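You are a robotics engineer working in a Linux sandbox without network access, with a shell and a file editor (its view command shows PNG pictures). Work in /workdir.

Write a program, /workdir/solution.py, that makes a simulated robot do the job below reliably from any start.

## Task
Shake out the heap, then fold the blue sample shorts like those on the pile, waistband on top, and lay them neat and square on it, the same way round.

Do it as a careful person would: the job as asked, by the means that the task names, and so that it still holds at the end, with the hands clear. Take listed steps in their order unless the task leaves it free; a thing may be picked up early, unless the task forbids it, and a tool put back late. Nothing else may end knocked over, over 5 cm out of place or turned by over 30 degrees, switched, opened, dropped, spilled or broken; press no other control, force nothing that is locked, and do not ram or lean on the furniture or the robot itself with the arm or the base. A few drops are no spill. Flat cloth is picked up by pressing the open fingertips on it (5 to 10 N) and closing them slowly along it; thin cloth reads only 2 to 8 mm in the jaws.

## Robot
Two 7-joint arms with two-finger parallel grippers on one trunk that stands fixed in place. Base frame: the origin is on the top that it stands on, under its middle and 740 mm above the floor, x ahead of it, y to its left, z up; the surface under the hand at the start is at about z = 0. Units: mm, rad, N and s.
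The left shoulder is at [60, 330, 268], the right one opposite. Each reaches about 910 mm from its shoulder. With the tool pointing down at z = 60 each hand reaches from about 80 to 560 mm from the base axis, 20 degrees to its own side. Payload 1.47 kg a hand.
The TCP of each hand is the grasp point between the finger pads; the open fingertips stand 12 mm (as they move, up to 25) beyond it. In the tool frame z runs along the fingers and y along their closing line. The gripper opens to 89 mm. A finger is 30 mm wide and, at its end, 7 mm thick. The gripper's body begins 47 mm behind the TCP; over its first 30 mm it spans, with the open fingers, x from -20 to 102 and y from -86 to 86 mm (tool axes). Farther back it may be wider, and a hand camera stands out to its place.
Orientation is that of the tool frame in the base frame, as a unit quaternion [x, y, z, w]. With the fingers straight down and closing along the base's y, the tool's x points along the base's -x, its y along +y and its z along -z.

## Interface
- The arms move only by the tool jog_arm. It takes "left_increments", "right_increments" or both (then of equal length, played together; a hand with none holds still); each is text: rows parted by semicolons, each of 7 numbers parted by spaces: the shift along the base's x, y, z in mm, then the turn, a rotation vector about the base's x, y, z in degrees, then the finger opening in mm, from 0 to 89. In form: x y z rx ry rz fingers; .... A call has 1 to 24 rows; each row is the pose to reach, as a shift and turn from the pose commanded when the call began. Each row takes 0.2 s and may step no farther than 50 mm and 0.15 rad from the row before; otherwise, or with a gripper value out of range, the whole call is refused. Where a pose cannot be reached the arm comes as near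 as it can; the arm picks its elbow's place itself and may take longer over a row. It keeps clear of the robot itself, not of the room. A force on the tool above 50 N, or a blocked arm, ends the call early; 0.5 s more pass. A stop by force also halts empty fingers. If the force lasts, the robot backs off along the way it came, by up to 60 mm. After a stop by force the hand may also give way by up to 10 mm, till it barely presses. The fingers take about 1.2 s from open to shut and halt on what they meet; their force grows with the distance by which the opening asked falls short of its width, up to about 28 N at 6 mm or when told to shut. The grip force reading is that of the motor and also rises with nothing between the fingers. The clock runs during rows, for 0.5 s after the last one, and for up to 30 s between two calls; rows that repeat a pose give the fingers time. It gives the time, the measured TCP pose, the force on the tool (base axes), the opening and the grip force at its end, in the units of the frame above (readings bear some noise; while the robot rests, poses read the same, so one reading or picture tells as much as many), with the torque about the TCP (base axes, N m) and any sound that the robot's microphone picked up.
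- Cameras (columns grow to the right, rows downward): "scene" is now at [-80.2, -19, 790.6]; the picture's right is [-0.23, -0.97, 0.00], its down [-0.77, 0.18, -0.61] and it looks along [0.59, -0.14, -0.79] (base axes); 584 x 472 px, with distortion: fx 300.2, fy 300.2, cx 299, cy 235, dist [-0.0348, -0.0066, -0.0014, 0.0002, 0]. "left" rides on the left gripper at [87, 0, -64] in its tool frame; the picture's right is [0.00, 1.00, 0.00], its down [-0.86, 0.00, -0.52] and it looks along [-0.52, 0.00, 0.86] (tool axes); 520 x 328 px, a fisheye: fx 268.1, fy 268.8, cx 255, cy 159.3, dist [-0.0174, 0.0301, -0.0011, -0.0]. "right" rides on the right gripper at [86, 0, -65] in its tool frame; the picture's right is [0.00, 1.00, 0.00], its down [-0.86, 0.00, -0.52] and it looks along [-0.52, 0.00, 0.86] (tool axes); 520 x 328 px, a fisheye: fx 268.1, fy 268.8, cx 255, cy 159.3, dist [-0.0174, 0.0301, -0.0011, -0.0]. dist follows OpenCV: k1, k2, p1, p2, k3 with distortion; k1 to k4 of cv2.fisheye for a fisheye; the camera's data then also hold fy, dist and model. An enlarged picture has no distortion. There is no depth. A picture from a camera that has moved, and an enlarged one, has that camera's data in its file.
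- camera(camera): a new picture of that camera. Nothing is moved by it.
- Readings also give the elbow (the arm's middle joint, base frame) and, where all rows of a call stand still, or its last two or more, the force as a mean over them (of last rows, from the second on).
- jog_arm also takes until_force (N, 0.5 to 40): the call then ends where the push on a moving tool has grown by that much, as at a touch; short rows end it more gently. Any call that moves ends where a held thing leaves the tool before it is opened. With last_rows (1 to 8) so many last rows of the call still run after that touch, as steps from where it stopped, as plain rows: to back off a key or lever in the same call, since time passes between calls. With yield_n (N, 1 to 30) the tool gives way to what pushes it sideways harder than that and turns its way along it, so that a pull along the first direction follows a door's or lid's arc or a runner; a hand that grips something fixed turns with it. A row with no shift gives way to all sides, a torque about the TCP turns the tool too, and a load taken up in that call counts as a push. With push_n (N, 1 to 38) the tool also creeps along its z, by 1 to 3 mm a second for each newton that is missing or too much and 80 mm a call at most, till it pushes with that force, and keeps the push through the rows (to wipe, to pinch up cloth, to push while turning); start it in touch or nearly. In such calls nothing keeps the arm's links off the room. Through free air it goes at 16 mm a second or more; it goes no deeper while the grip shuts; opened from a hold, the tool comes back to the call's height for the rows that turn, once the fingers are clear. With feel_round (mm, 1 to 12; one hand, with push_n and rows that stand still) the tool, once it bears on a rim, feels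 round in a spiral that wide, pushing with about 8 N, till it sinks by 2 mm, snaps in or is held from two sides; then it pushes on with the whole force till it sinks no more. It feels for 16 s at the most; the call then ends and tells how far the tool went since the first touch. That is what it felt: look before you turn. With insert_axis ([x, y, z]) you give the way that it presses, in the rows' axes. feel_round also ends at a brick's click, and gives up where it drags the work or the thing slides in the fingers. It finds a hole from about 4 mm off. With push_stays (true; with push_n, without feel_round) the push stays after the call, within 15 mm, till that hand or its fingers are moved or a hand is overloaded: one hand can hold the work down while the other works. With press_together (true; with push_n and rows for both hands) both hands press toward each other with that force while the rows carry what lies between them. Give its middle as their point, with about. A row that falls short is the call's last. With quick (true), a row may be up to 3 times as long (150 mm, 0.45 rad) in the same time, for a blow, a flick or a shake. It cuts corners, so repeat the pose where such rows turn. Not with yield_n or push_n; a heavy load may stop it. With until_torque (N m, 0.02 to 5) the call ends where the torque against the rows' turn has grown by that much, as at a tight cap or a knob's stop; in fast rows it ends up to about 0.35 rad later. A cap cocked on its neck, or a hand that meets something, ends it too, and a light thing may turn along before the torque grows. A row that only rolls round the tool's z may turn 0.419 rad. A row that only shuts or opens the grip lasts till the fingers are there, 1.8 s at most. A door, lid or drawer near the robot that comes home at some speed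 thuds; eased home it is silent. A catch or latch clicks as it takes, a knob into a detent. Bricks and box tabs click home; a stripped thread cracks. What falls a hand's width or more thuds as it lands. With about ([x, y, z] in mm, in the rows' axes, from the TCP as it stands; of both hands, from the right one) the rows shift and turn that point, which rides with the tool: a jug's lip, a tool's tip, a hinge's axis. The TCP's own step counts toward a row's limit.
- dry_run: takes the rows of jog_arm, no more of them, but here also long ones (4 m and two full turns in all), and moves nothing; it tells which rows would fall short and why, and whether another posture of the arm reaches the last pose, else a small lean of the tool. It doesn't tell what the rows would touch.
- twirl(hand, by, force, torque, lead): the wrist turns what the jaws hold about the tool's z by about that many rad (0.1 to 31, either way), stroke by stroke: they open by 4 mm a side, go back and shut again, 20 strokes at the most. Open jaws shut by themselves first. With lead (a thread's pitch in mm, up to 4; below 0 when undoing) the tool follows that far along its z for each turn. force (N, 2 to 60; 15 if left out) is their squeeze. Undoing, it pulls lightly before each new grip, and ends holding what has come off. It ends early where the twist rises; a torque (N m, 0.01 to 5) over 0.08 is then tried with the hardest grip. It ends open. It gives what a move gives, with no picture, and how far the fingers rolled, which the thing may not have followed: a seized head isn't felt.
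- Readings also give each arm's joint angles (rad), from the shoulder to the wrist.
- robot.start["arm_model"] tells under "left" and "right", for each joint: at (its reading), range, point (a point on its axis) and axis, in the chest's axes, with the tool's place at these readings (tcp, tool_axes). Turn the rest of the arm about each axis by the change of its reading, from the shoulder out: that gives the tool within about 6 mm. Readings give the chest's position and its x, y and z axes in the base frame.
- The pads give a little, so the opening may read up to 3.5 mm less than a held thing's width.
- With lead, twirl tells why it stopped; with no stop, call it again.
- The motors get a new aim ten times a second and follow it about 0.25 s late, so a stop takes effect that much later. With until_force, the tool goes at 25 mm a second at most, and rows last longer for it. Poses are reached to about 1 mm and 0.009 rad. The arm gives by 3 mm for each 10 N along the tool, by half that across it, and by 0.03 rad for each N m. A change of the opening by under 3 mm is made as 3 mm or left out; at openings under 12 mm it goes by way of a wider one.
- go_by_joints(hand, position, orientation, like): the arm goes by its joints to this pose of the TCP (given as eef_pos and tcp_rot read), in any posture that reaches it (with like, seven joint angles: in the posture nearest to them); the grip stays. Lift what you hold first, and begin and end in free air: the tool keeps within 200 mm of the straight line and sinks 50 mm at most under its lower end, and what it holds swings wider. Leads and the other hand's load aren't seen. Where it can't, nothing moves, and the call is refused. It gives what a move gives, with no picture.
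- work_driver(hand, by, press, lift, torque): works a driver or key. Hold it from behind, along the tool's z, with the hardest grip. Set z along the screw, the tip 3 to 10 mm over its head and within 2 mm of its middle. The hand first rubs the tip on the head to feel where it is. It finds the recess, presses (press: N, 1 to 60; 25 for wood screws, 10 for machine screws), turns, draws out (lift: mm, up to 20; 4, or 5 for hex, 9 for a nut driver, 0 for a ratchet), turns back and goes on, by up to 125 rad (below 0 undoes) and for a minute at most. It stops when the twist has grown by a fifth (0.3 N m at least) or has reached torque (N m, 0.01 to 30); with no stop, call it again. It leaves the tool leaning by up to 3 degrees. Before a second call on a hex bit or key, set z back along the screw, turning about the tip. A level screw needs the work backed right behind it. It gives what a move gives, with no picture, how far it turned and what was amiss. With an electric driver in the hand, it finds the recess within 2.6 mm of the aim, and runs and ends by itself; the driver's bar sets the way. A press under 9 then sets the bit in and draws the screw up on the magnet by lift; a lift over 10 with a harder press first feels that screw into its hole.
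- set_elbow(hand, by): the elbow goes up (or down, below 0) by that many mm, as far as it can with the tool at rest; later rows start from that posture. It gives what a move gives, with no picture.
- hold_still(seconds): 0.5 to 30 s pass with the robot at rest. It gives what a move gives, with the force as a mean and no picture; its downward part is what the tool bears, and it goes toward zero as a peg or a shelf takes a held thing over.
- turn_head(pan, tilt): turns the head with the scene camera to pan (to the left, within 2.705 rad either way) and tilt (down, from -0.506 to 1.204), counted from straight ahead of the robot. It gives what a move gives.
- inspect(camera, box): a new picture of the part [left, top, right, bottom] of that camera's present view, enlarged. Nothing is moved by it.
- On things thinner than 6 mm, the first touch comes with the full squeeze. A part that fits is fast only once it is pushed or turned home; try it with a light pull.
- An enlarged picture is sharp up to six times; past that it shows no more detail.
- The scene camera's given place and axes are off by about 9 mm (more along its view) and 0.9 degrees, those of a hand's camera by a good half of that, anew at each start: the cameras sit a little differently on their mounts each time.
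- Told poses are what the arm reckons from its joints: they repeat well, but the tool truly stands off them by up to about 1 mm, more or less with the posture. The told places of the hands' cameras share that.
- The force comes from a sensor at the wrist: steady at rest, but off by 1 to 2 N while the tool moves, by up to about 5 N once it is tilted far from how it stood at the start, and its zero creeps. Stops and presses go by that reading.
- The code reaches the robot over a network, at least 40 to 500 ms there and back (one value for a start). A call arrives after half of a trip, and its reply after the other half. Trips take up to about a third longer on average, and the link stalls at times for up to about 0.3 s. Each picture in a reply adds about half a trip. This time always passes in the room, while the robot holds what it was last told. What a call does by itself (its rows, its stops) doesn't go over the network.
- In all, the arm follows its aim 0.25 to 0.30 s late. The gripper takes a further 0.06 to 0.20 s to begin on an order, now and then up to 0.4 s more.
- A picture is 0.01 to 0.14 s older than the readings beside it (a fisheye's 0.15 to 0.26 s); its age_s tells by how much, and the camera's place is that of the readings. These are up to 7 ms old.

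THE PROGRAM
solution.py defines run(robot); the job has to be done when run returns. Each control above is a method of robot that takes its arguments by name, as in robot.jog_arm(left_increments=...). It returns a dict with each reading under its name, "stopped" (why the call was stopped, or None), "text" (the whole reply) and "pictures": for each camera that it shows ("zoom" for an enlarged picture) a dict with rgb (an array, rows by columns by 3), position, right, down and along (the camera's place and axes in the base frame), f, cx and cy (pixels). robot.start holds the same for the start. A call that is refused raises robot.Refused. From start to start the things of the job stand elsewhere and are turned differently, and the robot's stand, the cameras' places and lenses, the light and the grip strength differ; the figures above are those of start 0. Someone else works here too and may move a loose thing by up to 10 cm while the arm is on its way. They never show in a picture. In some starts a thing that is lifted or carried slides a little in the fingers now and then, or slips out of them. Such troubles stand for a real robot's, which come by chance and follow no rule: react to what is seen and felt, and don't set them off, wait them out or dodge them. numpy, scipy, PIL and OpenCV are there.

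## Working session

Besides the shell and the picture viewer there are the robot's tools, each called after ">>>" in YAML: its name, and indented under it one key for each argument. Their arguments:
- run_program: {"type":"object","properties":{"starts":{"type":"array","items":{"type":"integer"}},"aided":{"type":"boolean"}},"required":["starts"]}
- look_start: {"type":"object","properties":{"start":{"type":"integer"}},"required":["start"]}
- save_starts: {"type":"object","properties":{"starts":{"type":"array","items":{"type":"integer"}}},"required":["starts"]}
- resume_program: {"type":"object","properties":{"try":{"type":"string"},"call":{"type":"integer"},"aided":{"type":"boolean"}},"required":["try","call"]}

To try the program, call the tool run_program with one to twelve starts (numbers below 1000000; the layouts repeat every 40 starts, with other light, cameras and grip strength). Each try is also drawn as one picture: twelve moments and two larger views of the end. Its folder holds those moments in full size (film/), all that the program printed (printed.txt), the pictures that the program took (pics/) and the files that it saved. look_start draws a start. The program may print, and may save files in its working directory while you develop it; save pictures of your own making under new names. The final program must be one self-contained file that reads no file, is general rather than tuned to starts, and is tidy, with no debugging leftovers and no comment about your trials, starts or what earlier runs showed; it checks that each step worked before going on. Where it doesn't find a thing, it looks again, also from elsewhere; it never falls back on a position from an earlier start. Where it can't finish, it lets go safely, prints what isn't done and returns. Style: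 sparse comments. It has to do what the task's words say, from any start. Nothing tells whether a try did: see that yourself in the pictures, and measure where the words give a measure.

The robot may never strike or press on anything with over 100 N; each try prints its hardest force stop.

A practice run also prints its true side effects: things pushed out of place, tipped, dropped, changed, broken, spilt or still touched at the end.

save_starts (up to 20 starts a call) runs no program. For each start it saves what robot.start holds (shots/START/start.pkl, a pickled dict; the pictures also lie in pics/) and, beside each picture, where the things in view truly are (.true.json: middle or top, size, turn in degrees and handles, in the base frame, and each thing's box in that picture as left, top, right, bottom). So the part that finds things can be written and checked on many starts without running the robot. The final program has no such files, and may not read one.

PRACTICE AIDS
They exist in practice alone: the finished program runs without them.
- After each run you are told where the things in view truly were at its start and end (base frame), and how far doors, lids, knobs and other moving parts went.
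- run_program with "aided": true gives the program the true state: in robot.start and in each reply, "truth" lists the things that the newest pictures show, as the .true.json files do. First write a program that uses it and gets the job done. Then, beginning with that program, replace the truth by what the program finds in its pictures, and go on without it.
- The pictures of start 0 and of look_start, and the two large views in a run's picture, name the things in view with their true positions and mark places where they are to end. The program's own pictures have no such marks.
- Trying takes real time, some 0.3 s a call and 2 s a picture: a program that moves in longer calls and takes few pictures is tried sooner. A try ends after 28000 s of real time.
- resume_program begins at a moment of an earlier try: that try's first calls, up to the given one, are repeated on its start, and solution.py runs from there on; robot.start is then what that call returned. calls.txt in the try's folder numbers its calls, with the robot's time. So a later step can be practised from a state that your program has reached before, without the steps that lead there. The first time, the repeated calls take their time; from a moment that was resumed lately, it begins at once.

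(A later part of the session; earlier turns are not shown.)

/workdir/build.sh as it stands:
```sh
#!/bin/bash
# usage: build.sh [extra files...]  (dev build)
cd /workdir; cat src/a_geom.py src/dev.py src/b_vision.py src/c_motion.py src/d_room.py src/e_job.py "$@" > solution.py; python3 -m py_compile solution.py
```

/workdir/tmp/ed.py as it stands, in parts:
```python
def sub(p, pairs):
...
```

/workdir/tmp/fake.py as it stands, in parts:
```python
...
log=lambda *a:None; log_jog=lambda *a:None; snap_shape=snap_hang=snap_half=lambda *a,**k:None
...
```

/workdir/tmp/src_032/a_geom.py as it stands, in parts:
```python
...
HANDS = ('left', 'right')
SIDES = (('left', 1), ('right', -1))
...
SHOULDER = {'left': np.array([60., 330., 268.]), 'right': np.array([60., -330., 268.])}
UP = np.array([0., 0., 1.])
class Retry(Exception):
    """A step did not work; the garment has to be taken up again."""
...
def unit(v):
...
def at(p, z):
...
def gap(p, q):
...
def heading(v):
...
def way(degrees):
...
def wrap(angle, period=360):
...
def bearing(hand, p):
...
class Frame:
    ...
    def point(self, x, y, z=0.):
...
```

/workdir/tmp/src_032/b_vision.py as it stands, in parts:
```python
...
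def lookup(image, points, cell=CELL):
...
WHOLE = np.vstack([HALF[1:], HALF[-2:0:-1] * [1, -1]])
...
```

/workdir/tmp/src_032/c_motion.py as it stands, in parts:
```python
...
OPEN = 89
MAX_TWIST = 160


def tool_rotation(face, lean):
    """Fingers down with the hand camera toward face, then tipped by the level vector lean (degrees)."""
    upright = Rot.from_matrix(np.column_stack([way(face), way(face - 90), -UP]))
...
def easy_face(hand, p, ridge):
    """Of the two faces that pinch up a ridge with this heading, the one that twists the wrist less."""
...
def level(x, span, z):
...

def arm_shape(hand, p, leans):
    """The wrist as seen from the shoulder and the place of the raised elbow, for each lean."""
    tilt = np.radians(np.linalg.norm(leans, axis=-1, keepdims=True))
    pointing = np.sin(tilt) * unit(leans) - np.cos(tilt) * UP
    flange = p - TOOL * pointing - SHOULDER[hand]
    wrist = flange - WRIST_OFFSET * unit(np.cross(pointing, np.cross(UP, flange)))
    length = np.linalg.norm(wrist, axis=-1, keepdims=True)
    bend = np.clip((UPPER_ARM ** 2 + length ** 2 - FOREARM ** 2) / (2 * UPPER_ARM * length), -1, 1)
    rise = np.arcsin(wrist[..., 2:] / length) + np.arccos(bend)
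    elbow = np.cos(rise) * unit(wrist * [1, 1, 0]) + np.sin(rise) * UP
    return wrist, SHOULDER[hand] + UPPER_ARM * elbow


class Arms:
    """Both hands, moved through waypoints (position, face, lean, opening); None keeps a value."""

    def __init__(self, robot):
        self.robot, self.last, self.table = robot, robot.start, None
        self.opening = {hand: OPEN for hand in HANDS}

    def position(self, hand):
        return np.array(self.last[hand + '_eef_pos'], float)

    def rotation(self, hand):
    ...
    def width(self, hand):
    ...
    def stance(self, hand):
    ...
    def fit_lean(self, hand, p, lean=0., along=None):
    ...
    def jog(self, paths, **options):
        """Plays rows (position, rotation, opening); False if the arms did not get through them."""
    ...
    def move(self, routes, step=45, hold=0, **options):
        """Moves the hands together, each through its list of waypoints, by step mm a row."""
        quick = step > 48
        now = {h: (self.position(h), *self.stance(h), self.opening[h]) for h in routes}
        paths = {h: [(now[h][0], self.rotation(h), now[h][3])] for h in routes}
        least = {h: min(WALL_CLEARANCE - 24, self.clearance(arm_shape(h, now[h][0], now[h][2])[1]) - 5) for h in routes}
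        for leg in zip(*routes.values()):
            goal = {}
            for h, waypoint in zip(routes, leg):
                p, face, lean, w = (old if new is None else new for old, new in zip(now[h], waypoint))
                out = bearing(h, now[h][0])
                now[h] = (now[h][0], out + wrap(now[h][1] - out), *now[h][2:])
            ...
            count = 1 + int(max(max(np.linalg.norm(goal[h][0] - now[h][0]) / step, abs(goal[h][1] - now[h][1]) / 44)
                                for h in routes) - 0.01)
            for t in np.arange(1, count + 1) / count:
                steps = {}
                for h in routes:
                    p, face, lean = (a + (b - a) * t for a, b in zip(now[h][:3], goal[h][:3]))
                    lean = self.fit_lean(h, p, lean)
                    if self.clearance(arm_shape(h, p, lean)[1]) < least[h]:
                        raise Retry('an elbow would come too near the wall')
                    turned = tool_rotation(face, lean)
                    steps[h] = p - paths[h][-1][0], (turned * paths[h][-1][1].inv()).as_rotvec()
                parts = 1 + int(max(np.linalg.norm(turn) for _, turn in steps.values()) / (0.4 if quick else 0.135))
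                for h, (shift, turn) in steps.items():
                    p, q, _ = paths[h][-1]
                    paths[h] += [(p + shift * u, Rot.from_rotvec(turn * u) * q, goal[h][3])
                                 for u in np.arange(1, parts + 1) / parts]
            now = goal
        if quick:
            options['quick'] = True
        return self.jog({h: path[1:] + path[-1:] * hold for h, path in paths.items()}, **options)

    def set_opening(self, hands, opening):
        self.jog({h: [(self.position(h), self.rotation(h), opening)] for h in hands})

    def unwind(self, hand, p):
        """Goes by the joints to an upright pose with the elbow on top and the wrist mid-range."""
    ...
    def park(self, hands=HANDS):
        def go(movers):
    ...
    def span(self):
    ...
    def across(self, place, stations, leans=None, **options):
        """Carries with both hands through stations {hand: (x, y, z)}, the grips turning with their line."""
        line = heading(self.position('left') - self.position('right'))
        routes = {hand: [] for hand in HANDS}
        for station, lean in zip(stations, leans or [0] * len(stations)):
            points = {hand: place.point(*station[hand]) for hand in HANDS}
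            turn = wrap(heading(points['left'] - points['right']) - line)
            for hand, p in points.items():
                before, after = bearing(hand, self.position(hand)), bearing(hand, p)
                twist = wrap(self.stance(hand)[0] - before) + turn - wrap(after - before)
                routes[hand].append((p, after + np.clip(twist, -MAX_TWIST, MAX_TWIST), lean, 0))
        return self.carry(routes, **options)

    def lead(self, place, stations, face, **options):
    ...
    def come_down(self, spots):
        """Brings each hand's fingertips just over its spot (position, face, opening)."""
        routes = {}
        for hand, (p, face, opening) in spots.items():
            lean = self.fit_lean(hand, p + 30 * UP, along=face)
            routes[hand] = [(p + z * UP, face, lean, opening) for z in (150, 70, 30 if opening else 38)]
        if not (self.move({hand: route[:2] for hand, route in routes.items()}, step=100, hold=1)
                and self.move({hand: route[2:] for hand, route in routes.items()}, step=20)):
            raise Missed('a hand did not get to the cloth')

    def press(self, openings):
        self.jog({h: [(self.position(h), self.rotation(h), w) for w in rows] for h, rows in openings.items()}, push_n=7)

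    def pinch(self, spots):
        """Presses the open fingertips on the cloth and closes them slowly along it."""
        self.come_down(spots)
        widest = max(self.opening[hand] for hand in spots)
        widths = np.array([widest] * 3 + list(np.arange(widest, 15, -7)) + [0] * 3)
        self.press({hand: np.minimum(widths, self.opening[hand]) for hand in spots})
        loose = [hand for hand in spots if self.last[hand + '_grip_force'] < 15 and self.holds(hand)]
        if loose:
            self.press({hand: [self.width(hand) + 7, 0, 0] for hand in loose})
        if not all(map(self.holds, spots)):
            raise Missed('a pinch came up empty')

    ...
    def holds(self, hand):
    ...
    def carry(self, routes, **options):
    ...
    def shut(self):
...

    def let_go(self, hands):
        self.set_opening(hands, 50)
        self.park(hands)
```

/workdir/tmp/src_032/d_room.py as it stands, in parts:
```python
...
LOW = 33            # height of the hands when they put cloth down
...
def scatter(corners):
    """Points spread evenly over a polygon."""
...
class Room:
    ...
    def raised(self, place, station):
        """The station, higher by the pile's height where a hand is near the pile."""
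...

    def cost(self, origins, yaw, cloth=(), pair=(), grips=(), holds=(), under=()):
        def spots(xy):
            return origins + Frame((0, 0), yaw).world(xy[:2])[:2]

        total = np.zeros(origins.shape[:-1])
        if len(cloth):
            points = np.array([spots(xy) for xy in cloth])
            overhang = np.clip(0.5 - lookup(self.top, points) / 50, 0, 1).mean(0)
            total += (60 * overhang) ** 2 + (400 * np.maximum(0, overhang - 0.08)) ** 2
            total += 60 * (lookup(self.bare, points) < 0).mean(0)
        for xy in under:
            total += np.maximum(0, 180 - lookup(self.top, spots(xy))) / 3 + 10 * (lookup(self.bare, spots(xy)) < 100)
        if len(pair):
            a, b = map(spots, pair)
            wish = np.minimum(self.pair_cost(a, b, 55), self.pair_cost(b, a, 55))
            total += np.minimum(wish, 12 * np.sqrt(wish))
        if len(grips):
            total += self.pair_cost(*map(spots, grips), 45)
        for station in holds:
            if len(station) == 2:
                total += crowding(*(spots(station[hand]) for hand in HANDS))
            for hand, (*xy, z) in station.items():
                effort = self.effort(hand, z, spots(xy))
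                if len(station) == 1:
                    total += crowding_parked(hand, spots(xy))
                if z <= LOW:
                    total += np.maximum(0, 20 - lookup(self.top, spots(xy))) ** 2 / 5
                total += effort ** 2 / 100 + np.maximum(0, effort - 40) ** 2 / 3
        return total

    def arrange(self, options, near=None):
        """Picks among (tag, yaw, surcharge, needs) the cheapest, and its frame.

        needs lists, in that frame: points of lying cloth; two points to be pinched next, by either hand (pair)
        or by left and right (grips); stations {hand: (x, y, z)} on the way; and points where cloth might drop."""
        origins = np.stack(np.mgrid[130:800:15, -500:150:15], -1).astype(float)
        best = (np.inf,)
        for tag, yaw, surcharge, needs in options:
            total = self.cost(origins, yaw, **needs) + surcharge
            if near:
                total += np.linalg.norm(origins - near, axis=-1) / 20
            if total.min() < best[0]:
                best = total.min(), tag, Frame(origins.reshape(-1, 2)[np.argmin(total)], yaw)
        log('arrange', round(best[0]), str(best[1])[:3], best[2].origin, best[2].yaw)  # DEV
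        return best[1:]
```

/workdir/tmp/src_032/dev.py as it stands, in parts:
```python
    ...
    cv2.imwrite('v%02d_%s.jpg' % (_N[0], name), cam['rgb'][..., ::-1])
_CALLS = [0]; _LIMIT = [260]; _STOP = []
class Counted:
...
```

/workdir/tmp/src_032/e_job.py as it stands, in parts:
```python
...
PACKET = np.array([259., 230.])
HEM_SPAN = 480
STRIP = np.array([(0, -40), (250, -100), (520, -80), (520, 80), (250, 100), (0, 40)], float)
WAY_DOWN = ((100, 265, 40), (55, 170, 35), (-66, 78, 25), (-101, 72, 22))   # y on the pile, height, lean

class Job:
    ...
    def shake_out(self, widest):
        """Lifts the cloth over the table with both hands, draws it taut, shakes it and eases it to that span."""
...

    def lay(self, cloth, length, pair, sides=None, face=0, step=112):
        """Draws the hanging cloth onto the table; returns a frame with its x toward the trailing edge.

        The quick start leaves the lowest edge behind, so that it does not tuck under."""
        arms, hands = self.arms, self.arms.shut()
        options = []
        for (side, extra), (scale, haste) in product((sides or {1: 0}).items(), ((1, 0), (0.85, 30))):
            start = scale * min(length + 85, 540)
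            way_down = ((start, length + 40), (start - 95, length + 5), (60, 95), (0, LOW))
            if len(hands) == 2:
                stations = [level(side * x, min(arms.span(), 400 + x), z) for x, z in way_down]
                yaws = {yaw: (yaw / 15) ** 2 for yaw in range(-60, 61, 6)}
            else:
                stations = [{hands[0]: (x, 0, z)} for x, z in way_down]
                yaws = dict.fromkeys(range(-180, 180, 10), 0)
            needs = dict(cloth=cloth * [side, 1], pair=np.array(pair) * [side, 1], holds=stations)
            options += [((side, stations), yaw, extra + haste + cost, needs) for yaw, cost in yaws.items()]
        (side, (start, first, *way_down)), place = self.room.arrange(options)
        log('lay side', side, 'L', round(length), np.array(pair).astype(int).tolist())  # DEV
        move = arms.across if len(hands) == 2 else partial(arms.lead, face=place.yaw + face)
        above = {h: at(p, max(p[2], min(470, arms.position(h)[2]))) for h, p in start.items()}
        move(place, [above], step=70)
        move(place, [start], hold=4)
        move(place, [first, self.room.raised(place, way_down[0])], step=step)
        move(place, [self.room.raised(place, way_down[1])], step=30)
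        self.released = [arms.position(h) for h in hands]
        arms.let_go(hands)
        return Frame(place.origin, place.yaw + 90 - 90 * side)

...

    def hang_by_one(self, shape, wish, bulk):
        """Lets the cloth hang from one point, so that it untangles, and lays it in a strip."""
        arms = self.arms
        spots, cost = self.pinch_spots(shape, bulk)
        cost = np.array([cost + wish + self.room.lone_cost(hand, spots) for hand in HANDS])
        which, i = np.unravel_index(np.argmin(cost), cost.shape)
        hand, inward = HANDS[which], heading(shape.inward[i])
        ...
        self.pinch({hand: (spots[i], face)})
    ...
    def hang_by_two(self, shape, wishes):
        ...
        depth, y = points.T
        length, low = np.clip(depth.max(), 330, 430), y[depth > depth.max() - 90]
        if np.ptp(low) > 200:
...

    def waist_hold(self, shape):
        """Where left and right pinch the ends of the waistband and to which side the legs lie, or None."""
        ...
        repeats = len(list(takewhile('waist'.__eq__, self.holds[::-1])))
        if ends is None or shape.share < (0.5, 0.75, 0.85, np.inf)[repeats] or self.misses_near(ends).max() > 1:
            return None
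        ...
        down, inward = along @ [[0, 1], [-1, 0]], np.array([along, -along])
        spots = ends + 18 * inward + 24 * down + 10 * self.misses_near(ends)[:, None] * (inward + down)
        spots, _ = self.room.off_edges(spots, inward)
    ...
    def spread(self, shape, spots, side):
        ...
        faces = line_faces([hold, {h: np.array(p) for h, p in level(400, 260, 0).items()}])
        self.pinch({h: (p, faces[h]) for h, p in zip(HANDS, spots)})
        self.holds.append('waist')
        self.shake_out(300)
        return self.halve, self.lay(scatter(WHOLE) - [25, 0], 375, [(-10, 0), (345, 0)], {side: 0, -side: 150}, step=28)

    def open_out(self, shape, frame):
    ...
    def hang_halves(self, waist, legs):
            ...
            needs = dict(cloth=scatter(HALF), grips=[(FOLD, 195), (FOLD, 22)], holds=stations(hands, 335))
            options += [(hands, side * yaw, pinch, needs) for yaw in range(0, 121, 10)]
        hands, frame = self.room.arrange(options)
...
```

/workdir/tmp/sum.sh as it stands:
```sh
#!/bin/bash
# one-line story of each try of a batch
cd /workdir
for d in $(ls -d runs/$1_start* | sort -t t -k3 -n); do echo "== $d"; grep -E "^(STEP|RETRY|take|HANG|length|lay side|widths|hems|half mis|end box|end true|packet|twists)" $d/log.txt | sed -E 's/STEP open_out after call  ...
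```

```bash
cd /workdir && python3 - <<'E'
import sys; sys.path.insert(0,'tmp')
from ed import sub
sub('src/c_motion.py',[
("MAX_TWIST = 160\n","""MAX_TWIST = 160
# Balls (x, y, z in the tool frame, radius) that fill the gripper, its camera and the wrist.
HAND_BALLS = np.array([(0, 45, -70, 34), (0, -45, -70, 34), (85, 0, -80, 30), (75, 0, -125, 40), (0, 0, -150, 50),
                       (0, 0, -235, 50)], float)
"""),
("def arm_shape(hand","""def lean_apart(points):
    \"\"\"For two hands close together: the leans that keep their wrists apart.\"\"\"
    line = at(points['right'] - points['left'], 0)
    return {hand: side * unit(line) * max(0, 250 - np.linalg.norm(line)) / 6 for hand, side in SIDES}


def arm_shape(hand"""),
("class Arms:\n","""def arms_apart(poses):
    \"\"\"The free distance between the two arms at {hand: (position, face, lean)}.\"\"\"
    balls = []
    for hand, (p, face, lean) in poses.items():
        wrist, elbow = arm_shape(hand, p, lean)
        balls.append(np.vstack([p + tool_rotation(face, lean).apply(HAND_BALLS[:, :3]),
                                np.linspace(SHOULDER[hand] + wrist, elbow, 5)]))
    radii = np.append(HAND_BALLS[:, 3], [50] * 5)
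    return (np.linalg.norm(balls[0][:, None] - balls[1], axis=-1) - radii[:, None] - radii).min()


class Arms:
"""),
('''        """Moves the hands together, each through its list of waypoints, by step mm a row."""
        quick = step > 48
''','''        """Moves the hands together through their waypoints, by step mm a row; False if the way is not free."""
        quick = step > 48
        poses = {h: (self.position(h), *self.stance(h)) for h in HANDS}
        nearest = min(0, arms_apart(poses) - 5)
'''),
("""                        raise Retry('an elbow would come too near the wall')
""","""                        log('BLOCKED wall', h, p)  # DEV
                        return False
                    poses[h] = p, face, lean
"""),
("""                parts = 1 + int(max(np.linalg.norm(turn)""","""                if arms_apart(poses) < nearest:
                    log('BLOCKED arms', round(arms_apart(poses)), poses)  # DEV
                    return False
                parts = 1 + int(max(np.linalg.norm(turn)"""),
('''        line = heading(self.position('left') - self.position('right'))
        routes = {hand: [] for hand in HANDS}
        for station, lean in zip(stations, leans or [0] * len(stations)):
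            points = {hand: place.point(*station[hand]) for hand in HANDS}
            turn = wrap(heading(points['left'] - points['right']) - line)
            for hand, p in points.items():
                before, after = bearing(hand, self.position(hand)), bearing(hand, p)
                twist = wrap(self.stance(hand)[0] - before) + turn - wrap(after - before)
                routes[hand].append((p, after + np.clip(twist, -MAX_TWIST, MAX_TWIST), lean, 0))
        return self.carry(routes, **options)
''','''        def polar(left, right, near):
            return np.array([*(left + right) / 2, gap(left, right), near + wrap(heading(left - right) - near),
                             left[2] - right[2]])

        first = last = polar(*map(self.position, HANDS), 0)
        routes = {hand: [] for hand in HANDS}
        for station, lean in zip(stations, leans or [0] * len(stations)):
            goal = polar(*(place.point(*station[hand]) for hand in HANDS), last[4])
            for *middle, span, line, rise in np.linspace(last, goal, 2 + int(abs(goal[4] - last[4]) / 25))[1:]:
                points = {hand: middle + side * (span * way(line) + rise * UP) / 2 for hand, side in SIDES}
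                for hand, p in points.items():
                    before, after = bearing(hand, self.position(hand)), bearing(hand, p)
                    twist = wrap(self.stance(hand)[0] - before) + line - first[4] - wrap(after - before)
                    face = after + np.clip(twist, -MAX_TWIST, MAX_TWIST)
                    routes[hand].append((p, face, lean + lean_apart(points)[hand], 0))
            last = goal
        self.carry(routes, **options)
'''),
("""        routes = {}
        for hand, (p, face, opening) in spots.items():
            lean = self.fit_lean(hand, p + 30 * UP, along=face)
""","""        routes, apart = {}, lean_apart({hand: spots.get(hand, [self.position(hand)])[0] for hand in HANDS})
        for hand, (p, face, opening) in spots.items():
            lean = self.fit_lean(hand, p + 30 * UP, (len(spots) - 1) * (apart[hand] @ way(face)) * way(face), face)
"""),
("""    def press(self, openings):
        self.jog({h: [(self.position(h), self.rotation(h), w) for w in rows] for h, rows in openings.items()}, push_n=7)

""",""),
("""        widths = np.array([widest] * 3 + list(np.arange(widest, 15, -7)) + [0] * 3)
        self.press({hand: np.minimum(widths, self.opening[hand]) for hand in spots})
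        loose = [hand for hand in spots if self.last[hand + '_grip_force'] < 15 and self.holds(hand)]
        if loose:
            self.press({hand: [self.width(hand) + 7, 0, 0] for hand in loose})
""","""        widths = [widest] * 3 + list(np.arange(widest, 15, -7)) + [0] * 2
        self.jog({h: [(self.position(h), self.rotation(h), min(w, self.opening[h])) for w in widths] for h in spots},
                 push_n=7)
"""),
("""    def let_go(self, hands):
        self.set_opening(hands, 50)
        self.park(hands)
""","""    def let_go(self, hands, drift=0):
        self.jog({h: [(self.position(h) + t * drift, self.rotation(h), 50) for t in (0, 0.3, 0.65, 1)[:1 + 3 * np.any(drift)]]
                  for h in hands})
        self.park(hands)
"""),
("""    def set_opening(self, hands, opening):
        self.jog({h: [(self.position(h), self.rotation(h), opening)] for h in hands})

""",""),
])
sub('src/d_room.py',[
("cloth=(), pair=(), grips=(), holds=(), under=()):","cloth=(), pairs=(), grips=(), holds=(), under=(), bare=(), beyond=()):"),
("""        if len(pair):
            a, b = map(spots, pair)
""","""        for xy in bare:
            total += np.clip(25 - lookup(self.bare, spots(xy)), 0, 70) ** 2 / 30
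        for xy in beyond:
            total += np.maximum(0, lookup(self.top, spots(xy))) ** 2 / 10
        for pair in pairs:
            a, b = map(spots, pair)
"""),
("""        needs lists, in that frame: points of lying cloth; two points to be pinched next, by either hand (pair)
        or by left and right (grips); stations {hand: (x, y, z)} on the way; and points where cloth might drop.""",
"""        needs lists, in that frame: points of lying cloth; points to be pinched next, by either hand (pairs) or by
        left and right (grips); stations {hand: (x, y, z)} on the way (holds); and points that should be well
        inside the table (under), on its bare top (bare) or off it (beyond)."""),
])
s=open('src/e_job.py').read()
a=s.index("    def lay(self, cloth"); b=s.index("    def hang_by_one")
s=s[:a]+'''    def lay(self, ways, step, drift=0, **needs):
        """Takes the cloth that hangs from both hands along the best of the ways down, toward the robot, and lets go.

        Each way is a list of (x, z) with further needs. The frame returned has its x toward the trailing edge."""
        arms, options = self.arms, []
        for way_down, more in ways:
            stations = [level(x, min(arms.span(), 390 + x), z) for x, z in way_down]
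            options += [(stations, yaw, (yaw / 20) ** 2, dict(needs, holds=stations, **more)) for yaw in range(-60, 61, 6)]
        (start, *way_down), place = self.room.arrange(options)
        log('lay', start['left'], place.origin, place.yaw)  # DEV
        arms.across(place, [{h: at(p, 470) for h, p in start.items()}, start], step=70, hold=4)
        arms.across(place, [self.room.raised(place, station) for station in way_down], step=step)
        self.released = [arms.position(h) for h in HANDS]
        arms.let_go(HANDS, -drift * place.x)
        return place

    def lay_strip(self, length, face=0):
        """Draws the cloth that hangs from one hand onto the table, so quickly that its tip does not tuck under."""
        arms, (hand,) = self.arms, self.arms.shut()
        reach, options = min(length, 500) - 35, []
        for scale, haste in ((1, 0), (0.85, 30)):
            start = scale * min(length + 85, 540)
            stations = [{hand: (x, 0, z)} for x, z in ((start, length + 40), (start - 95, length + 5), (60, 95), (0, LOW))]
            needs = dict(cloth=scatter(STRIP) * [reach / 500, 1], pairs=[[(10, 0), (reach - 15, 0)]], holds=stations)
            options += [(stations, yaw, haste, needs) for yaw in range(-180, 180, 10)]
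        (start, first, *way_down), place = self.room.arrange(options)
        log('lay strip', round(length), place.origin, place.yaw)  # DEV
        move = partial(arms.lead, place, face=place.yaw + face)
        move([{hand: at(start[hand], max(length + 40, min(470, arms.position(hand)[2])))}, start], step=70, hold=4)
        move([first, self.room.raised(place, way_down[0])], step=112)
        move([self.room.raised(place, way_down[1])], step=30)
        self.released = [arms.position(hand)]
        arms.let_go([hand])
        return place

'''+s[b:]
a=s.index("        length, low = np.clip(depth.max(), 330"); b=s.index("    def waist_hold")
s=s[:a]+'''        length, low = min(depth.max(), 350), y[depth > depth.max() - 90]
        pairs = [[(TRAIL, 125), (TRAIL, -125)]]
        if np.ptp(low) < 200:
            pairs.append([(TRAIL, low.mean()), (10, -np.sign(low.mean()) * 195)])
        # Drawn in over the table's edge, the lowest part cannot tuck under.
        ways = [([(x, 420), (x, length - 115), (70, length - 115), (0, LOW)],
                 dict(beyond=[(x - 60, y) for y in (-130, 0, 130)])) for x in range(380, 570, 60)]
        cloth = points[::len(points) // 60] * [(TRAIL + 20) / depth.max(), 1]
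        return self.open_out, self.lay(ways, 42, cloth=cloth, pairs=pairs)

'''+s[b:]
open('src/e_job.py','w').write(s)
sub('src/e_job.py',[
("HEM_SPAN = 480\n","HEM_SPAN = 480\nTRAIL = 260         # how far behind the hands the lowest part comes to lie\n"),
("(0.5, 0.75, 0.85, np.inf)","(0.46, 0.75, 0.85, np.inf)"),
("""        spots = ends + 18 * inward + 24 * down""","""        self.variant = V = (int(self.pile.origin[0]) + len(self.holds)) % 3
        spots = ends + (18, 26, 18)[V] * inward + (24, 9, 13)[V] * down"""),
("""        self.pinch({h: (p, faces[h]) for h, p in zip(HANDS, spots)})
        self.holds.append('waist')
        self.shake_out(300)
        return self.halve, self.lay(scatter(WHOLE) - [25, 0], 375, [(-10, 0), (345, 0)], {side: 0, -side: 150}, step=28)
""","""        V = self.variant; log('variant', V)
        if V == 1:
            faces = {h: easy_face(h, hold[h], faces[h] + 90) for h in HANDS}
        self.pinch({h: (p, faces[h]) for h, p in zip(HANDS, spots)})
        self.holds.append('waist')
        self.shake_out(300)
        last = ((35, 80), (35, 80), (20, 58))[V] if side < 0 else (0, LOW)
        return self.halve, self.lay([([(460, 415), (365, 380), (70, 105), last], {})], 28, 45 * (side < 0), cloth=scatter(WHOLE) - [25, 0],
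                                    pairs=[[(-10, 0), (320, 0)]], bare=[(320, y) for y in (-70, 0, 70)])
"""),
("""            options += [(hands, side * yaw, pinch, needs) for yaw in range(0, 121, 10)]""",
"""            options += [(hands, yaw, pinch + (wrap(yaw + 90 - self.pile.yaw) / 20) ** 2, needs)
                        for yaw in range(0, side * 121, side * 10)]"""),
])
E
./build.sh && cat tmp/off.py && python3 tmp/fake.py 032_start0 032_start3 032_start2 032_start29 2>&1 | grep -v "twists\|length\|waist cost" | cut -c1-200
```

```text
import sys,glob,json,os,pickle
src=''.join(open('/workdir/src/'+f).read() for f in ('a_geom.py','dev.py','b_vision.py','c_motion.py','d_room.py','e_job.py'))
exec(src)
def log(*a): print(*a)
def load(p):
    c={k:(np.array(v) if isinstance(v,list) else v) for k,v in json.load(open(p[:-4]+'.json')).items()}; c['rgb']=cv2.imread(p)[:,:,::-1]; return c
def loadv(p):
    c=pickle.load(open(p,'rb')); c['rgb']=cv2.imdecode(c['rgb'],1); return c
def calib(s,use=(0,1,3,4,5)):
    fs=sorted(glob.glob(f'/workdir/runs/012_start{s}/pics/*zoom.png')); lg=json.load(open(f'/workdir/runs/012_start{s}/log.json')); S=[]
    for i,(f,(h,p,q,w)) in enumerate(zip(fs,lg)):
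        if i not in use: continue
        c=load(f); p=np.array(p); R=Rot.from_quat(q); o=finger_offset(c,p,R,w)
        if o is not None: S.append((c,p+R.apply([0,0,6]),project(c,p+R.apply([0,0,6]))+o))
    return mount_error(S)
def fake(s):
    class R: start=None
    j=Job(R); sc=remounted(load(sorted(glob.glob(f'/workdir/runs/012_start{s}/pics/*scene.png'))[-1]),calib(s))
    class E:
        tint=table_colour(sc)
        whole=staticmethod(lambda:sc)
    j.eye=E; j.survey(); j.sc=sc; return j
   take one 0.29 left
   arrange 16 Non [445. -50.   0.] 0.0
   arrange 0 [{' [ 370. -230.    0.] 70.0
   lay strip 365 [ 370. -230.    0.] 70.0
/v01_lie.pkl open_out ['one'] 2.1 s cpu, 21 s
   take one 0.56 left
   arrange 16 Non [445. -50.   0.] 0.0
   arrange 0 [{' [ 370. -230.    0.] 70.0
   lay strip 365 [ 370. -230.    0.] 70.0
/v03_lie.pkl open_out ['one', 'one'] 2.1 s cpu, 22 s
   take one 0.62 left
   arrange 16 Non [445. -50.   0.] 0.0
   arrange 0 [{' [ 370. -230.    0.] 70.0
   lay strip 365 [ 370. -230.    0.] 70.0
/v05_lie.pkl open_out ['one', 'one', 'one'] 2.5 s cpu, 20 s
   take waist 0.75 208 side -1
   variant 0
   arrange 1 Non [460. -65.   0.] 10.0
   arrange 28 [{' [ 295. -215.    0.] 30.0
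   lay (460, 149.9993363318651, 415) [ 295. -215.    0.] 30.0
/v07_lie.pkl halve ['one', 'one', 'one', 'waist'] 1.5 s cpu, 24 s
   take one 0.26 left
   arrange 18 Non [280. -95.   0.] 0.0
   arrange 4 [{' [ 340. -245.    0.] 60.0
   lay strip 365 [ 340. -245.    0.] 60.0
/v01_lie.pkl open_out ['one'] 2.3 s cpu, 21 s
   take two 0.46 462
   arrange 0 Non [ 325. -200.    0.] 0.0
   arrange 11 [{' [ 235. -170.    0.] 6.0
   lay (440, 239.99999999999997, 420) [ 235. -170.    0.] 6.0
/v03_lie.pkl open_out ['one', 'two'] 2.9 s cpu, 23 s
   take two 0.61 243
   arrange 0 Non [ 325. -200.    0.] 0.0
   arrange 11 [{' [ 235. -170.    0.] 6.0
   lay (440, 240.0, 420) [ 235. -170.    0.] 6.0
/v05_lie.pkl open_out ['one', 'two', 'two'] 2.9 s cpu, 26 s
   take two 0.71 301
   arrange 0 Non [ 325. -200.    0.] 0.0
   arrange 11 [{' [ 235. -170.    0.] 6.0
   lay (440, 240.0, 420) [ 235. -170.    0.] 6.0
/v07_lie.pkl open_out ['one', 'two', 'two', 'two'] 3.0 s cpu, 25 s
   take one 0.57 left
   arrange 18 Non [280. -95.   0.] 0.0
   arrange 4 [{' [ 340. -245.    0.] 60.0
   lay strip 365 [ 340. -245.    0.] 60.0
/v09_lie.pkl open_out ['one', 'two', 'two', 'two', 'one'] 2.3 s cpu, 20 s
   take one 0.27 right
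   arrange 9 Non [ 370. -140.    0.] 0.0
   arrange 0 [{' [445. 100.   0.] -100.0
   lay strip 365 [445. 100.   0.] -100.0
/v01_lie.pkl open_out ['one'] 2.2 s cpu, 19 s
   take one 0.42 right
   arrange 9 Non [ 370. -140.    0.] 0.0
   arrange 0 [{' [445. 100.   0.] -100.0
   lay strip 365 [445. 100.   0.] -100.0
/v03_lie.pkl open_out ['one', 'one'] 2.2 s cpu, 20 s
   take waist 0.50 223 side -1
   variant 1
   arrange 0 Non [370. -80.   0.] 0.0
   arrange 16 [{' [190. -95.   0.] 6.0
   lay (460, 149.99999999999997, 415) [190. -95.   0.] 6.0
/v05_lie.pkl halve ['one', 'one', 'waist'] 1.3 s cpu, 24 s
   take two 0.76 254
   arrange 0 Non [ 325. -200.    0.] 0.0
   arrange 8 [{' [220. -95.   0.] 12.0
   lay (440, 239.99999999999994, 420) [220. -95.   0.] 12.0
/v08_lie.pkl open_out ['one', 'one', 'waist', 'two'] 2.9 s cpu, 25 s
   take waist 0.84 258 side -1
   variant 0
   arrange 0 Non [370. -80.   0.] 0.0
   arrange 16 [{' [190. -95.   0.] 6.0
   lay (460, 149.99999999999994, 415) [190. -95.   0.] 6.0
/v10_lie.pkl halve ['one', 'one', 'waist', 'two', 'waist'] 1.4 s cpu, 23 s
   take two 0.73 260
   arrange 0 Non [ 325. -200.    0.] 0.0
   arrange 8 [{' [220. -95.   0.] 12.0
   lay (440, 239.9999999999999, 420) [220. -95.   0.] 12.0
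/v13_lie.pkl open_out ['one', 'one', 'waist', 'two', 'waist', 'two'] 3.0 s cpu, 25 s
   take one 0.29 left
   arrange 16 Non [445. -50.   0.] 0.0
   arrange 0 [{' [ 370. -230.    0.] 70.0
   lay strip 365 [ 370. -230.    0.] 70.0
/v01_lie.pkl open_out ['one'] 2.3 s cpu, 21 s
   take waist 0.48 196 side 1
   variant 1
   arrange 1 Non [460. -65.   0.] 10.0
   arrange 32 [{' [ 295. -200.    0.] 36.0
   lay (460, 149.99933633186518, 415) [ 295. -200.    0.] 36.0
/v03_lie.pkl halve ['one', 'waist'] 1.4 s cpu, 27 s
   take two 0.67 423
   arrange 1 Non [ 430. -200.    0.] 10.0
   arrange 35 [{' [ 280. -185.    0.] 18.0
   lay (500, 239.99523203597195, 420) [ 280. -185.    0.] 18.0
/v05_lie.pkl open_out ['one', 'waist', 'two'] 3.1 s cpu, 25 s
   take two 0.57 318
   arrange 1 Non [ 430. -200.    0.] 10.0
   arrange 35 [{' [ 280. -185.    0.] 18.0
   lay (500, 240.0050801545668, 420) [ 280. -185.    0.] 18.0
/v07_lie.pkl open_out ['one', 'waist', 'two', 'two'] 2.9 s cpu, 26 s
   take two 0.50 332
   arrange 1 Non [ 430. -200.    0.] 10.0
   arrange 35 [{' [ 280. -185.    0.] 18.0
   lay (500, 239.99696852252123, 420) [ 280. -185.    0.] 18.0
/v09_lie.pkl open_out ['one', 'waist', 'two', 'two', 'two'] 2.6 s cpu, 24 s
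   take two 0.50 196
   arrange 1 Non [ 430. -200.    0.] 10.0
   arrange 35 [{' [ 280. -185.    0.] 18.0
   lay (500, 239.995232035972, 420) [ 280. -185.    0.] 18.0
/v11_lie.pkl open_out ['one', 'waist', 'two', 'two', 'two', 'two'] 2.8 s cpu, 27 s
   take waist 0.49 236 side 1
   variant 0
   arrange 1 Non [460. -65.   0.] 10.0
   arrange 32 [{' [ 295. -200.    0.] 36.0
   lay (460, 149.99933633186524, 415) [ 295. -200.    0.] 36.0
/v13_lie.pkl halve ['one', 'waist', 'two', 'two', 'two', 'two', 'waist'] 1.2 s cpu, 25 s
   take one 0.51 left
   arrange 16 Non [445. -50.   0.] 0.0
   arrange 0 [{' [ 370. -230.    0.] 70.0
   lay strip 365 [ 370. -230.    0.] 70.0
/v15_lie.pkl open_out ['one', 'waist', 'two', 'two', 'two', 'two', 'waist', 'one'] 2.2 s cpu, 22 s
```

```bash
cd /workdir && sed -i 's/_LIMIT = \[260\]/_LIMIT = [230]/' src/dev.py && sed -i 's/lay side|widths/lay |variant|BLOCKED|widths/; s/|length|/|/' tmp/sum.sh && ./build.sh
```

```text
(no output)
```

>>> run_program:
  starts: [0,2,3,5,9,12,14,22,29,33,35,36]
  aided: true

```text
start 0: the program ran to its end; ended at 255 s after 141 calls; force stops 0; side effects: none; picture: runs/033_start0/film.png
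truly, at the start (base frame, mm): blue sample shorts middle [486.0, -188.0, 32.0], its own corners (two of the hem, then the upper outer ends) [[429.0, -188.0, 1.0], [538.0, -258.0, 2.0], [548.0, -199.0, 2.0], [459.0, -96.0, 1.0]], the middle of its top edge [565.0, -115.0, 4.0], 23% lying open; folded shorts middle [239.0, 113.0, 30.0], turned 153.0 degrees; folded shorts middle [242.0, 105.0, 14.0], turned 151.0 degrees; sample board middle [241.0, 107.0, 3.0], turned 152.0 degrees; graded nest leaflet middle [541.0, -827.0, 120.0], turned 135.0 degrees
truly, at the end (base frame, mm): blue sample shorts middle [439.0, 37.0, 26.0], its own corners (two of the hem, then the upper outer ends) [[703.0, -139.0, 13.0], [255.0, 71.0, 66.0], [288.0, 160.0, 80.0], [355.0, -73.0, 44.0]], the middle of its top edge [296.0, 13.0, 52.0], 58% lying open
Trying again: the cloth slipped out of the fingers.
Trying again: a corner is not where it should be.
The shorts lie folded on the pile.

start 2: the program ran to its end; ended at 237 s after 129 calls; force stops 0; side effects: none; picture: runs/033_start2/film.png
truly, at the start (base frame, mm): blue sample shorts middle [317.0, -167.0, 28.0], its own corners (two of the hem, then the upper outer ends) [[313.0, -135.0, 1.0], [321.0, -231.0, 1.0], [310.0, -221.0, 15.0], [281.0, -198.0, 1.0]], the middle of its top edge [335.0, -247.0, 41.0], 24% lying open
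truly, at the end (base frame, mm): blue sample shorts middle [298.0, -83.0, 10.0], its own corners (two of the hem, then the upper outer ends) [[440.0, 147.0, 7.0], [480.0, -311.0, 3.0], [224.0, -208.0, 4.0], [202.0, 67.0, 5.0]], the middle of its top edge [199.0, -67.0, 5.0], 72% lying open; folded shorts middle [375.0, 301.0, 30.0], turned 92.0 degrees; folded shorts middle [370.0, 295.0, 14.0], turned 90.0 degrees; sample board middle [371.0, 296.0, 3.0], turned 91.0 degrees
Trying again: the shorts do not lie flat.
The shorts lie folded on the pile.

start 3: the program ran to its end; ended at 274 s after 125 calls; force stops 0; side effects: none; picture: runs/033_start3/film.png
truly, at the start (base frame, mm): blue sample shorts middle [311.0, -177.0, 32.0], its own corners (two of the hem, then the upper outer ends) [[271.0, -136.0, 1.0], [299.0, -263.0, 2.0], [348.0, -228.0, 2.0], [358.0, -92.0, 1.0]], the middle of its top edge [419.0, -180.0, 4.0], 23% lying open; folded shorts middle [306.0, 154.0, 30.0], turned 82.0 degrees; folded shorts middle [299.0, 148.0, 14.0], turned 80.0 degrees; sample board middle [301.0, 149.0, 3.0], turned 81.0 degrees
truly, at the end (base frame, mm): blue sample shorts middle [307.0, 130.0, 49.0], its own corners (two of the hem, then the upper outer ends) [[261.0, 259.0, 51.0], [289.0, 272.0, 39.0], [203.0, 190.0, 79.0], [190.0, 164.0, 43.0]], the middle of its top edge [164.0, 68.0, 52.0], 32% lying open
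The shorts lie folded on the pile.

start 5: the program ran to its end; ended at 249 s after 128 calls; force stops 0; side effects: none; picture: runs/033_start5/film.png
truly, at the start (base frame, mm): blue sample shorts middle [522.0, -134.0, 32.0], its own corners (two of the hem, then the upper outer ends) [[579.0, -134.0, 1.0], [469.0, -64.0, 2.0], [460.0, -123.0, 2.0], [548.0, -226.0, 1.0]], the middle of its top edge [443.0, -207.0, 4.0], 23% lying open; folded shorts middle [288.0, 97.0, 30.0], turned 146.0 degrees; folded shorts middle [290.0, 89.0, 14.0], turned 143.0 degrees; sample board middle [290.0, 90.0, 3.0], turned 145.0 degrees; graded nest leaflet middle [578.0, -791.0, 120.0], turned 135.0 degrees
truly, at the end (base frame, mm): blue sample shorts middle [295.0, 43.0, 43.0], its own corners (two of the hem, then the upper outer ends) [[381.0, 224.0, 7.0], [443.0, -157.0, 35.0], [317.0, 97.0, 43.0], [142.0, 146.0, 45.0]], the middle of its top edge [205.0, 125.0, 43.0], 41% lying open
Trying again: a corner is not where it should be.
The shorts lie folded on the pile.

start 9: the program ran to its end; ended at 234 s after 117 calls; force stops 0; side effects: none; picture: runs/033_start9/film.png
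truly, at the start (base frame, mm): blue sample shorts middle [522.0, -133.0, 32.0], its own corners (two of the hem, then the upper outer ends) [[579.0, -134.0, 1.0], [470.0, -64.0, 2.0], [460.0, -123.0, 2.0], [549.0, -226.0, 1.0]], the middle of its top edge [443.0, -207.0, 4.0], 23% lying open; folded shorts middle [255.0, 119.0, 30.0], turned 116.0 degrees; folded shorts middle [253.0, 111.0, 14.0], turned 113.0 degrees; sample board middle [253.0, 113.0, 3.0], turned 115.0 degrees
truly, at the end (base frame, mm): blue sample shorts middle [575.0, -21.0, 14.0], its own corners (two of the hem, then the upper outer ends) [[529.0, 138.0, 21.0], [660.0, -243.0, 7.0], [600.0, -207.0, 26.0], [413.0, 1.0, 10.0]], the middle of its top edge [517.0, -111.0, 4.0], 41% lying open
Trying again: the cloth slipped out of the fingers.
The shorts lie folded on the pile.

start 12: the program ran to its end; ended at 246 s after 117 calls; force stops 0; side effects: none; picture: runs/033_start12/film.png
truly, at the start (base frame, mm): blue sample shorts middle [486.0, -169.0, 32.0], its own corners (two of the hem, then the upper outer ends) [[544.0, -169.0, 1.0], [434.0, -99.0, 2.0], [424.0, -158.0, 2.0], [513.0, -261.0, 1.0]], the middle of its top edge [408.0, -242.0, 4.0], 23% lying open; folded shorts middle [197.0, 114.0, 30.0], turned 134.0 degrees; graded nest leaflet middle [543.0, -826.0, 120.0], turned 135.0 degrees; folded shorts middle [197.0, 106.0, 14.0], turned 131.0 degrees; sample board middle [197.0, 108.0, 3.0], turned 133.0 degrees
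truly, at the end (base frame, mm): blue sample shorts middle [403.0, -115.0, 11.0], its own corners (two of the hem, then the upper outer ends) [[399.0, 96.0, 10.0], [565.0, 44.0, 2.0], [278.0, -215.0, 1.0], [239.0, -196.0, 27.0]], the middle of its top edge [347.0, -292.0, 17.0], 56% lying open
Trying again: the halves do not lie on each other.
The shorts lie folded on the pile.

start 14: the program ran to its end; ended at 247 s after 128 calls; force stops 0; side effects: none; picture: runs/033_start14/film.png
truly, at the start (base frame, mm): blue sample shorts middle [486.0, -169.0, 32.0], its own corners (two of the hem, then the upper outer ends) [[544.0, -169.0, 1.0], [434.0, -99.0, 2.0], [424.0, -158.0, 2.0], [513.0, -261.0, 1.0]], the middle of its top edge [408.0, -242.0, 4.0], 23% lying open; graded nest leaflet middle [543.0, -826.0, 120.0], turned 135.0 degrees; folded shorts middle [185.0, 159.0, 30.0], turned 140.0 degrees; folded shorts middle [186.0, 151.0, 14.0], turned 137.0 degrees
truly, at the end (base frame, mm): blue sample shorts middle [628.0, -140.0, 18.0], its own corners (two of the hem, then the upper outer ends) [[723.0, -115.0, 1.0], [754.0, -174.0, 1.0], [575.0, -8.0, 24.0], [559.0, -44.0, 1.0]], the middle of its top edge [465.0, -107.0, 8.0], 30% lying open
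Trying again: the hands did not get where they should.
The shorts lie folded on the pile.

start 22: the program ran to its end; ended at 235 s after 123 calls; force stops 0; side effects: none; picture: runs/033_start22/film.png
truly, at the start (base frame, mm): blue sample shorts middle [325.0, -163.0, 32.0], its own corners (two of the hem, then the upper outer ends) [[365.0, -204.0, 1.0], [337.0, -77.0, 2.0], [288.0, -112.0, 2.0], [278.0, -248.0, 1.0]], the middle of its top edge [217.0, -160.0, 4.0], 23% lying open; folded shorts middle [316.0, 148.0, 30.0], turned 105.0 degrees; folded shorts middle [312.0, 140.0, 14.0], turned 102.0 degrees; sample board middle [313.0, 142.0, 3.0], turned 104.0 degrees
truly, at the end (base frame, mm): blue sample shorts middle [254.0, -99.0, 24.0], its own corners (two of the hem, then the upper outer ends) [[277.0, -348.0, 4.0], [268.0, 99.0, 47.0], [296.0, 86.0, 45.0], [395.0, -161.0, 13.0]], the middle of its top edge [356.0, -42.0, 2.0], 44% lying open
Trying again: one leg lies over the other.
The shorts lie folded on the pile.

start 29: the program ran to its end; ended at 234 s after 129 calls; force stops 0; side effects: none; picture: runs/033_start29/film.png
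truly, at the start (base frame, mm): blue sample shorts middle [451.0, -152.0, 32.0], its own corners (two of the hem, then the upper outer ends) [[394.0, -152.0, 1.0], [504.0, -222.0, 2.0], [513.0, -162.0, 2.0], [424.0, -59.0, 1.0]], the middle of its top edge [530.0, -79.0, 4.0], 23% lying open; folded shorts middle [214.0, 80.0, 30.0], turned 142.0 degrees; folded shorts middle [215.0, 72.0, 14.0], turned 140.0 degrees; sample board middle [215.0, 74.0, 3.0], turned 141.0 degrees; graded nest leaflet middle [507.0, -790.0, 120.0], turned 135.0 degrees
truly, at the end (base frame, mm): blue sample shorts middle [367.0, -120.0, 22.0], its own corners (two of the hem, then the upper outer ends) [[191.0, 72.0, 54.0], [579.0, -127.0, 11.0], [421.0, -320.0, 4.0], [414.0, -112.0, 5.0]], the middle of its top edge [381.0, -235.0, 7.0], 42% lying open
Trying again: the cloth slipped out of the fingers.
The shorts lie folded on the pile.

start 33: the program ran to its end; ended at 231 s after 130 calls; force stops 0; side effects: none; picture: runs/033_start33/film.png
truly, at the start (base frame, mm): blue sample shorts middle [488.0, -180.0, 28.0], its own corners (two of the hem, then the upper outer ends) [[515.0, -200.0, 1.0], [441.0, -138.0, 1.0], [456.0, -137.0, 15.0], [493.0, -132.0, 1.0]], the middle of its top edge [420.0, -137.0, 41.0], 24% lying open; folded shorts middle [206.0, 128.0, 30.0], turned 136.0 degrees; folded shorts middle [206.0, 119.0, 14.0], turned 134.0 degrees; sample board middle [206.0, 121.0, 3.0], turned 135.0 degrees
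truly, at the end (base frame, mm): blue sample shorts middle [340.0, -147.0, 22.0], its own corners (two of the hem, then the upper outer ends) [[192.0, 72.0, 41.0], [530.0, -146.0, 14.0], [417.0, -328.0, 4.0], [374.0, -172.0, 7.0]], the middle of its top edge [375.0, -268.0, 4.0], 42% lying open
Trying again: one leg lies over the other.
The shorts lie folded on the pile.

start 35: the program ran to its end; ended at 239 s after 134 calls; force stops 0; side effects: none; picture: runs/033_start35/film.png
truly, at the start (base frame, mm): blue sample shorts middle [325.0, -163.0, 32.0], its own corners (two of the hem, then the upper outer ends) [[365.0, -204.0, 1.0], [337.0, -77.0, 2.0], [288.0, -112.0, 2.0], [278.0, -248.0, 1.0]], the middle of its top edge [217.0, -160.0, 4.0], 23% lying open; folded shorts middle [313.0, 160.0, 30.0], turned 93.0 degrees; folded shorts middle [308.0, 154.0, 14.0], turned 90.0 degrees; sample board middle [309.0, 155.0, 3.0], turned 92.0 degrees
truly, at the end (base frame, mm): blue sample shorts middle [258.0, -136.0, 17.0], its own corners (two of the hem, then the upper outer ends) [[393.0, 13.0, 16.0], [253.0, -377.0, 15.0], [303.0, -150.0, 9.0], [195.0, -23.0, 40.0]], the middle of its top edge [227.0, -23.0, 6.0], 34% lying open
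The shorts lie folded on the pile.

start 36: the program ran to its end; ended at 238 s after 125 calls; force stops 0; side effects: none; picture: runs/033_start36/film.png
truly, at the start (base frame, mm): blue sample shorts middle [319.0, -173.0, 28.0], its own corners (two of the hem, then the upper outer ends) [[323.0, -205.0, 1.0], [315.0, -109.0, 1.0], [326.0, -119.0, 15.0], [355.0, -142.0, 1.0]], the middle of its top edge [301.0, -93.0, 41.0], 24% lying open; folded shorts middle [310.0, 218.0, 30.0], turned 76.0 degrees; folded shorts middle [303.0, 214.0, 14.0], turned 73.0 degrees; sample board middle [304.0, 215.0, 3.0], turned 75.0 degrees
truly, at the end (base frame, mm): blue sample shorts middle [385.0, -46.0, 18.0], its own corners (two of the hem, then the upper outer ends) [[479.0, 162.0, 13.0], [422.0, 9.0, 2.0], [278.0, -211.0, 23.0], [359.0, -179.0, 2.0]], the middle of its top edge [377.0, -194.0, 3.0], 36% lying open; folded shorts middle [310.0, 220.0, 30.0], turned 76.0 degrees; folded shorts middle [303.0, 215.0, 14.0], turned 73.0 degrees
Trying again: the cloth slipped out of the fingers.
Trying again: the cloth slipped out of the fingers.
The shorts lie folded on the pile.
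```

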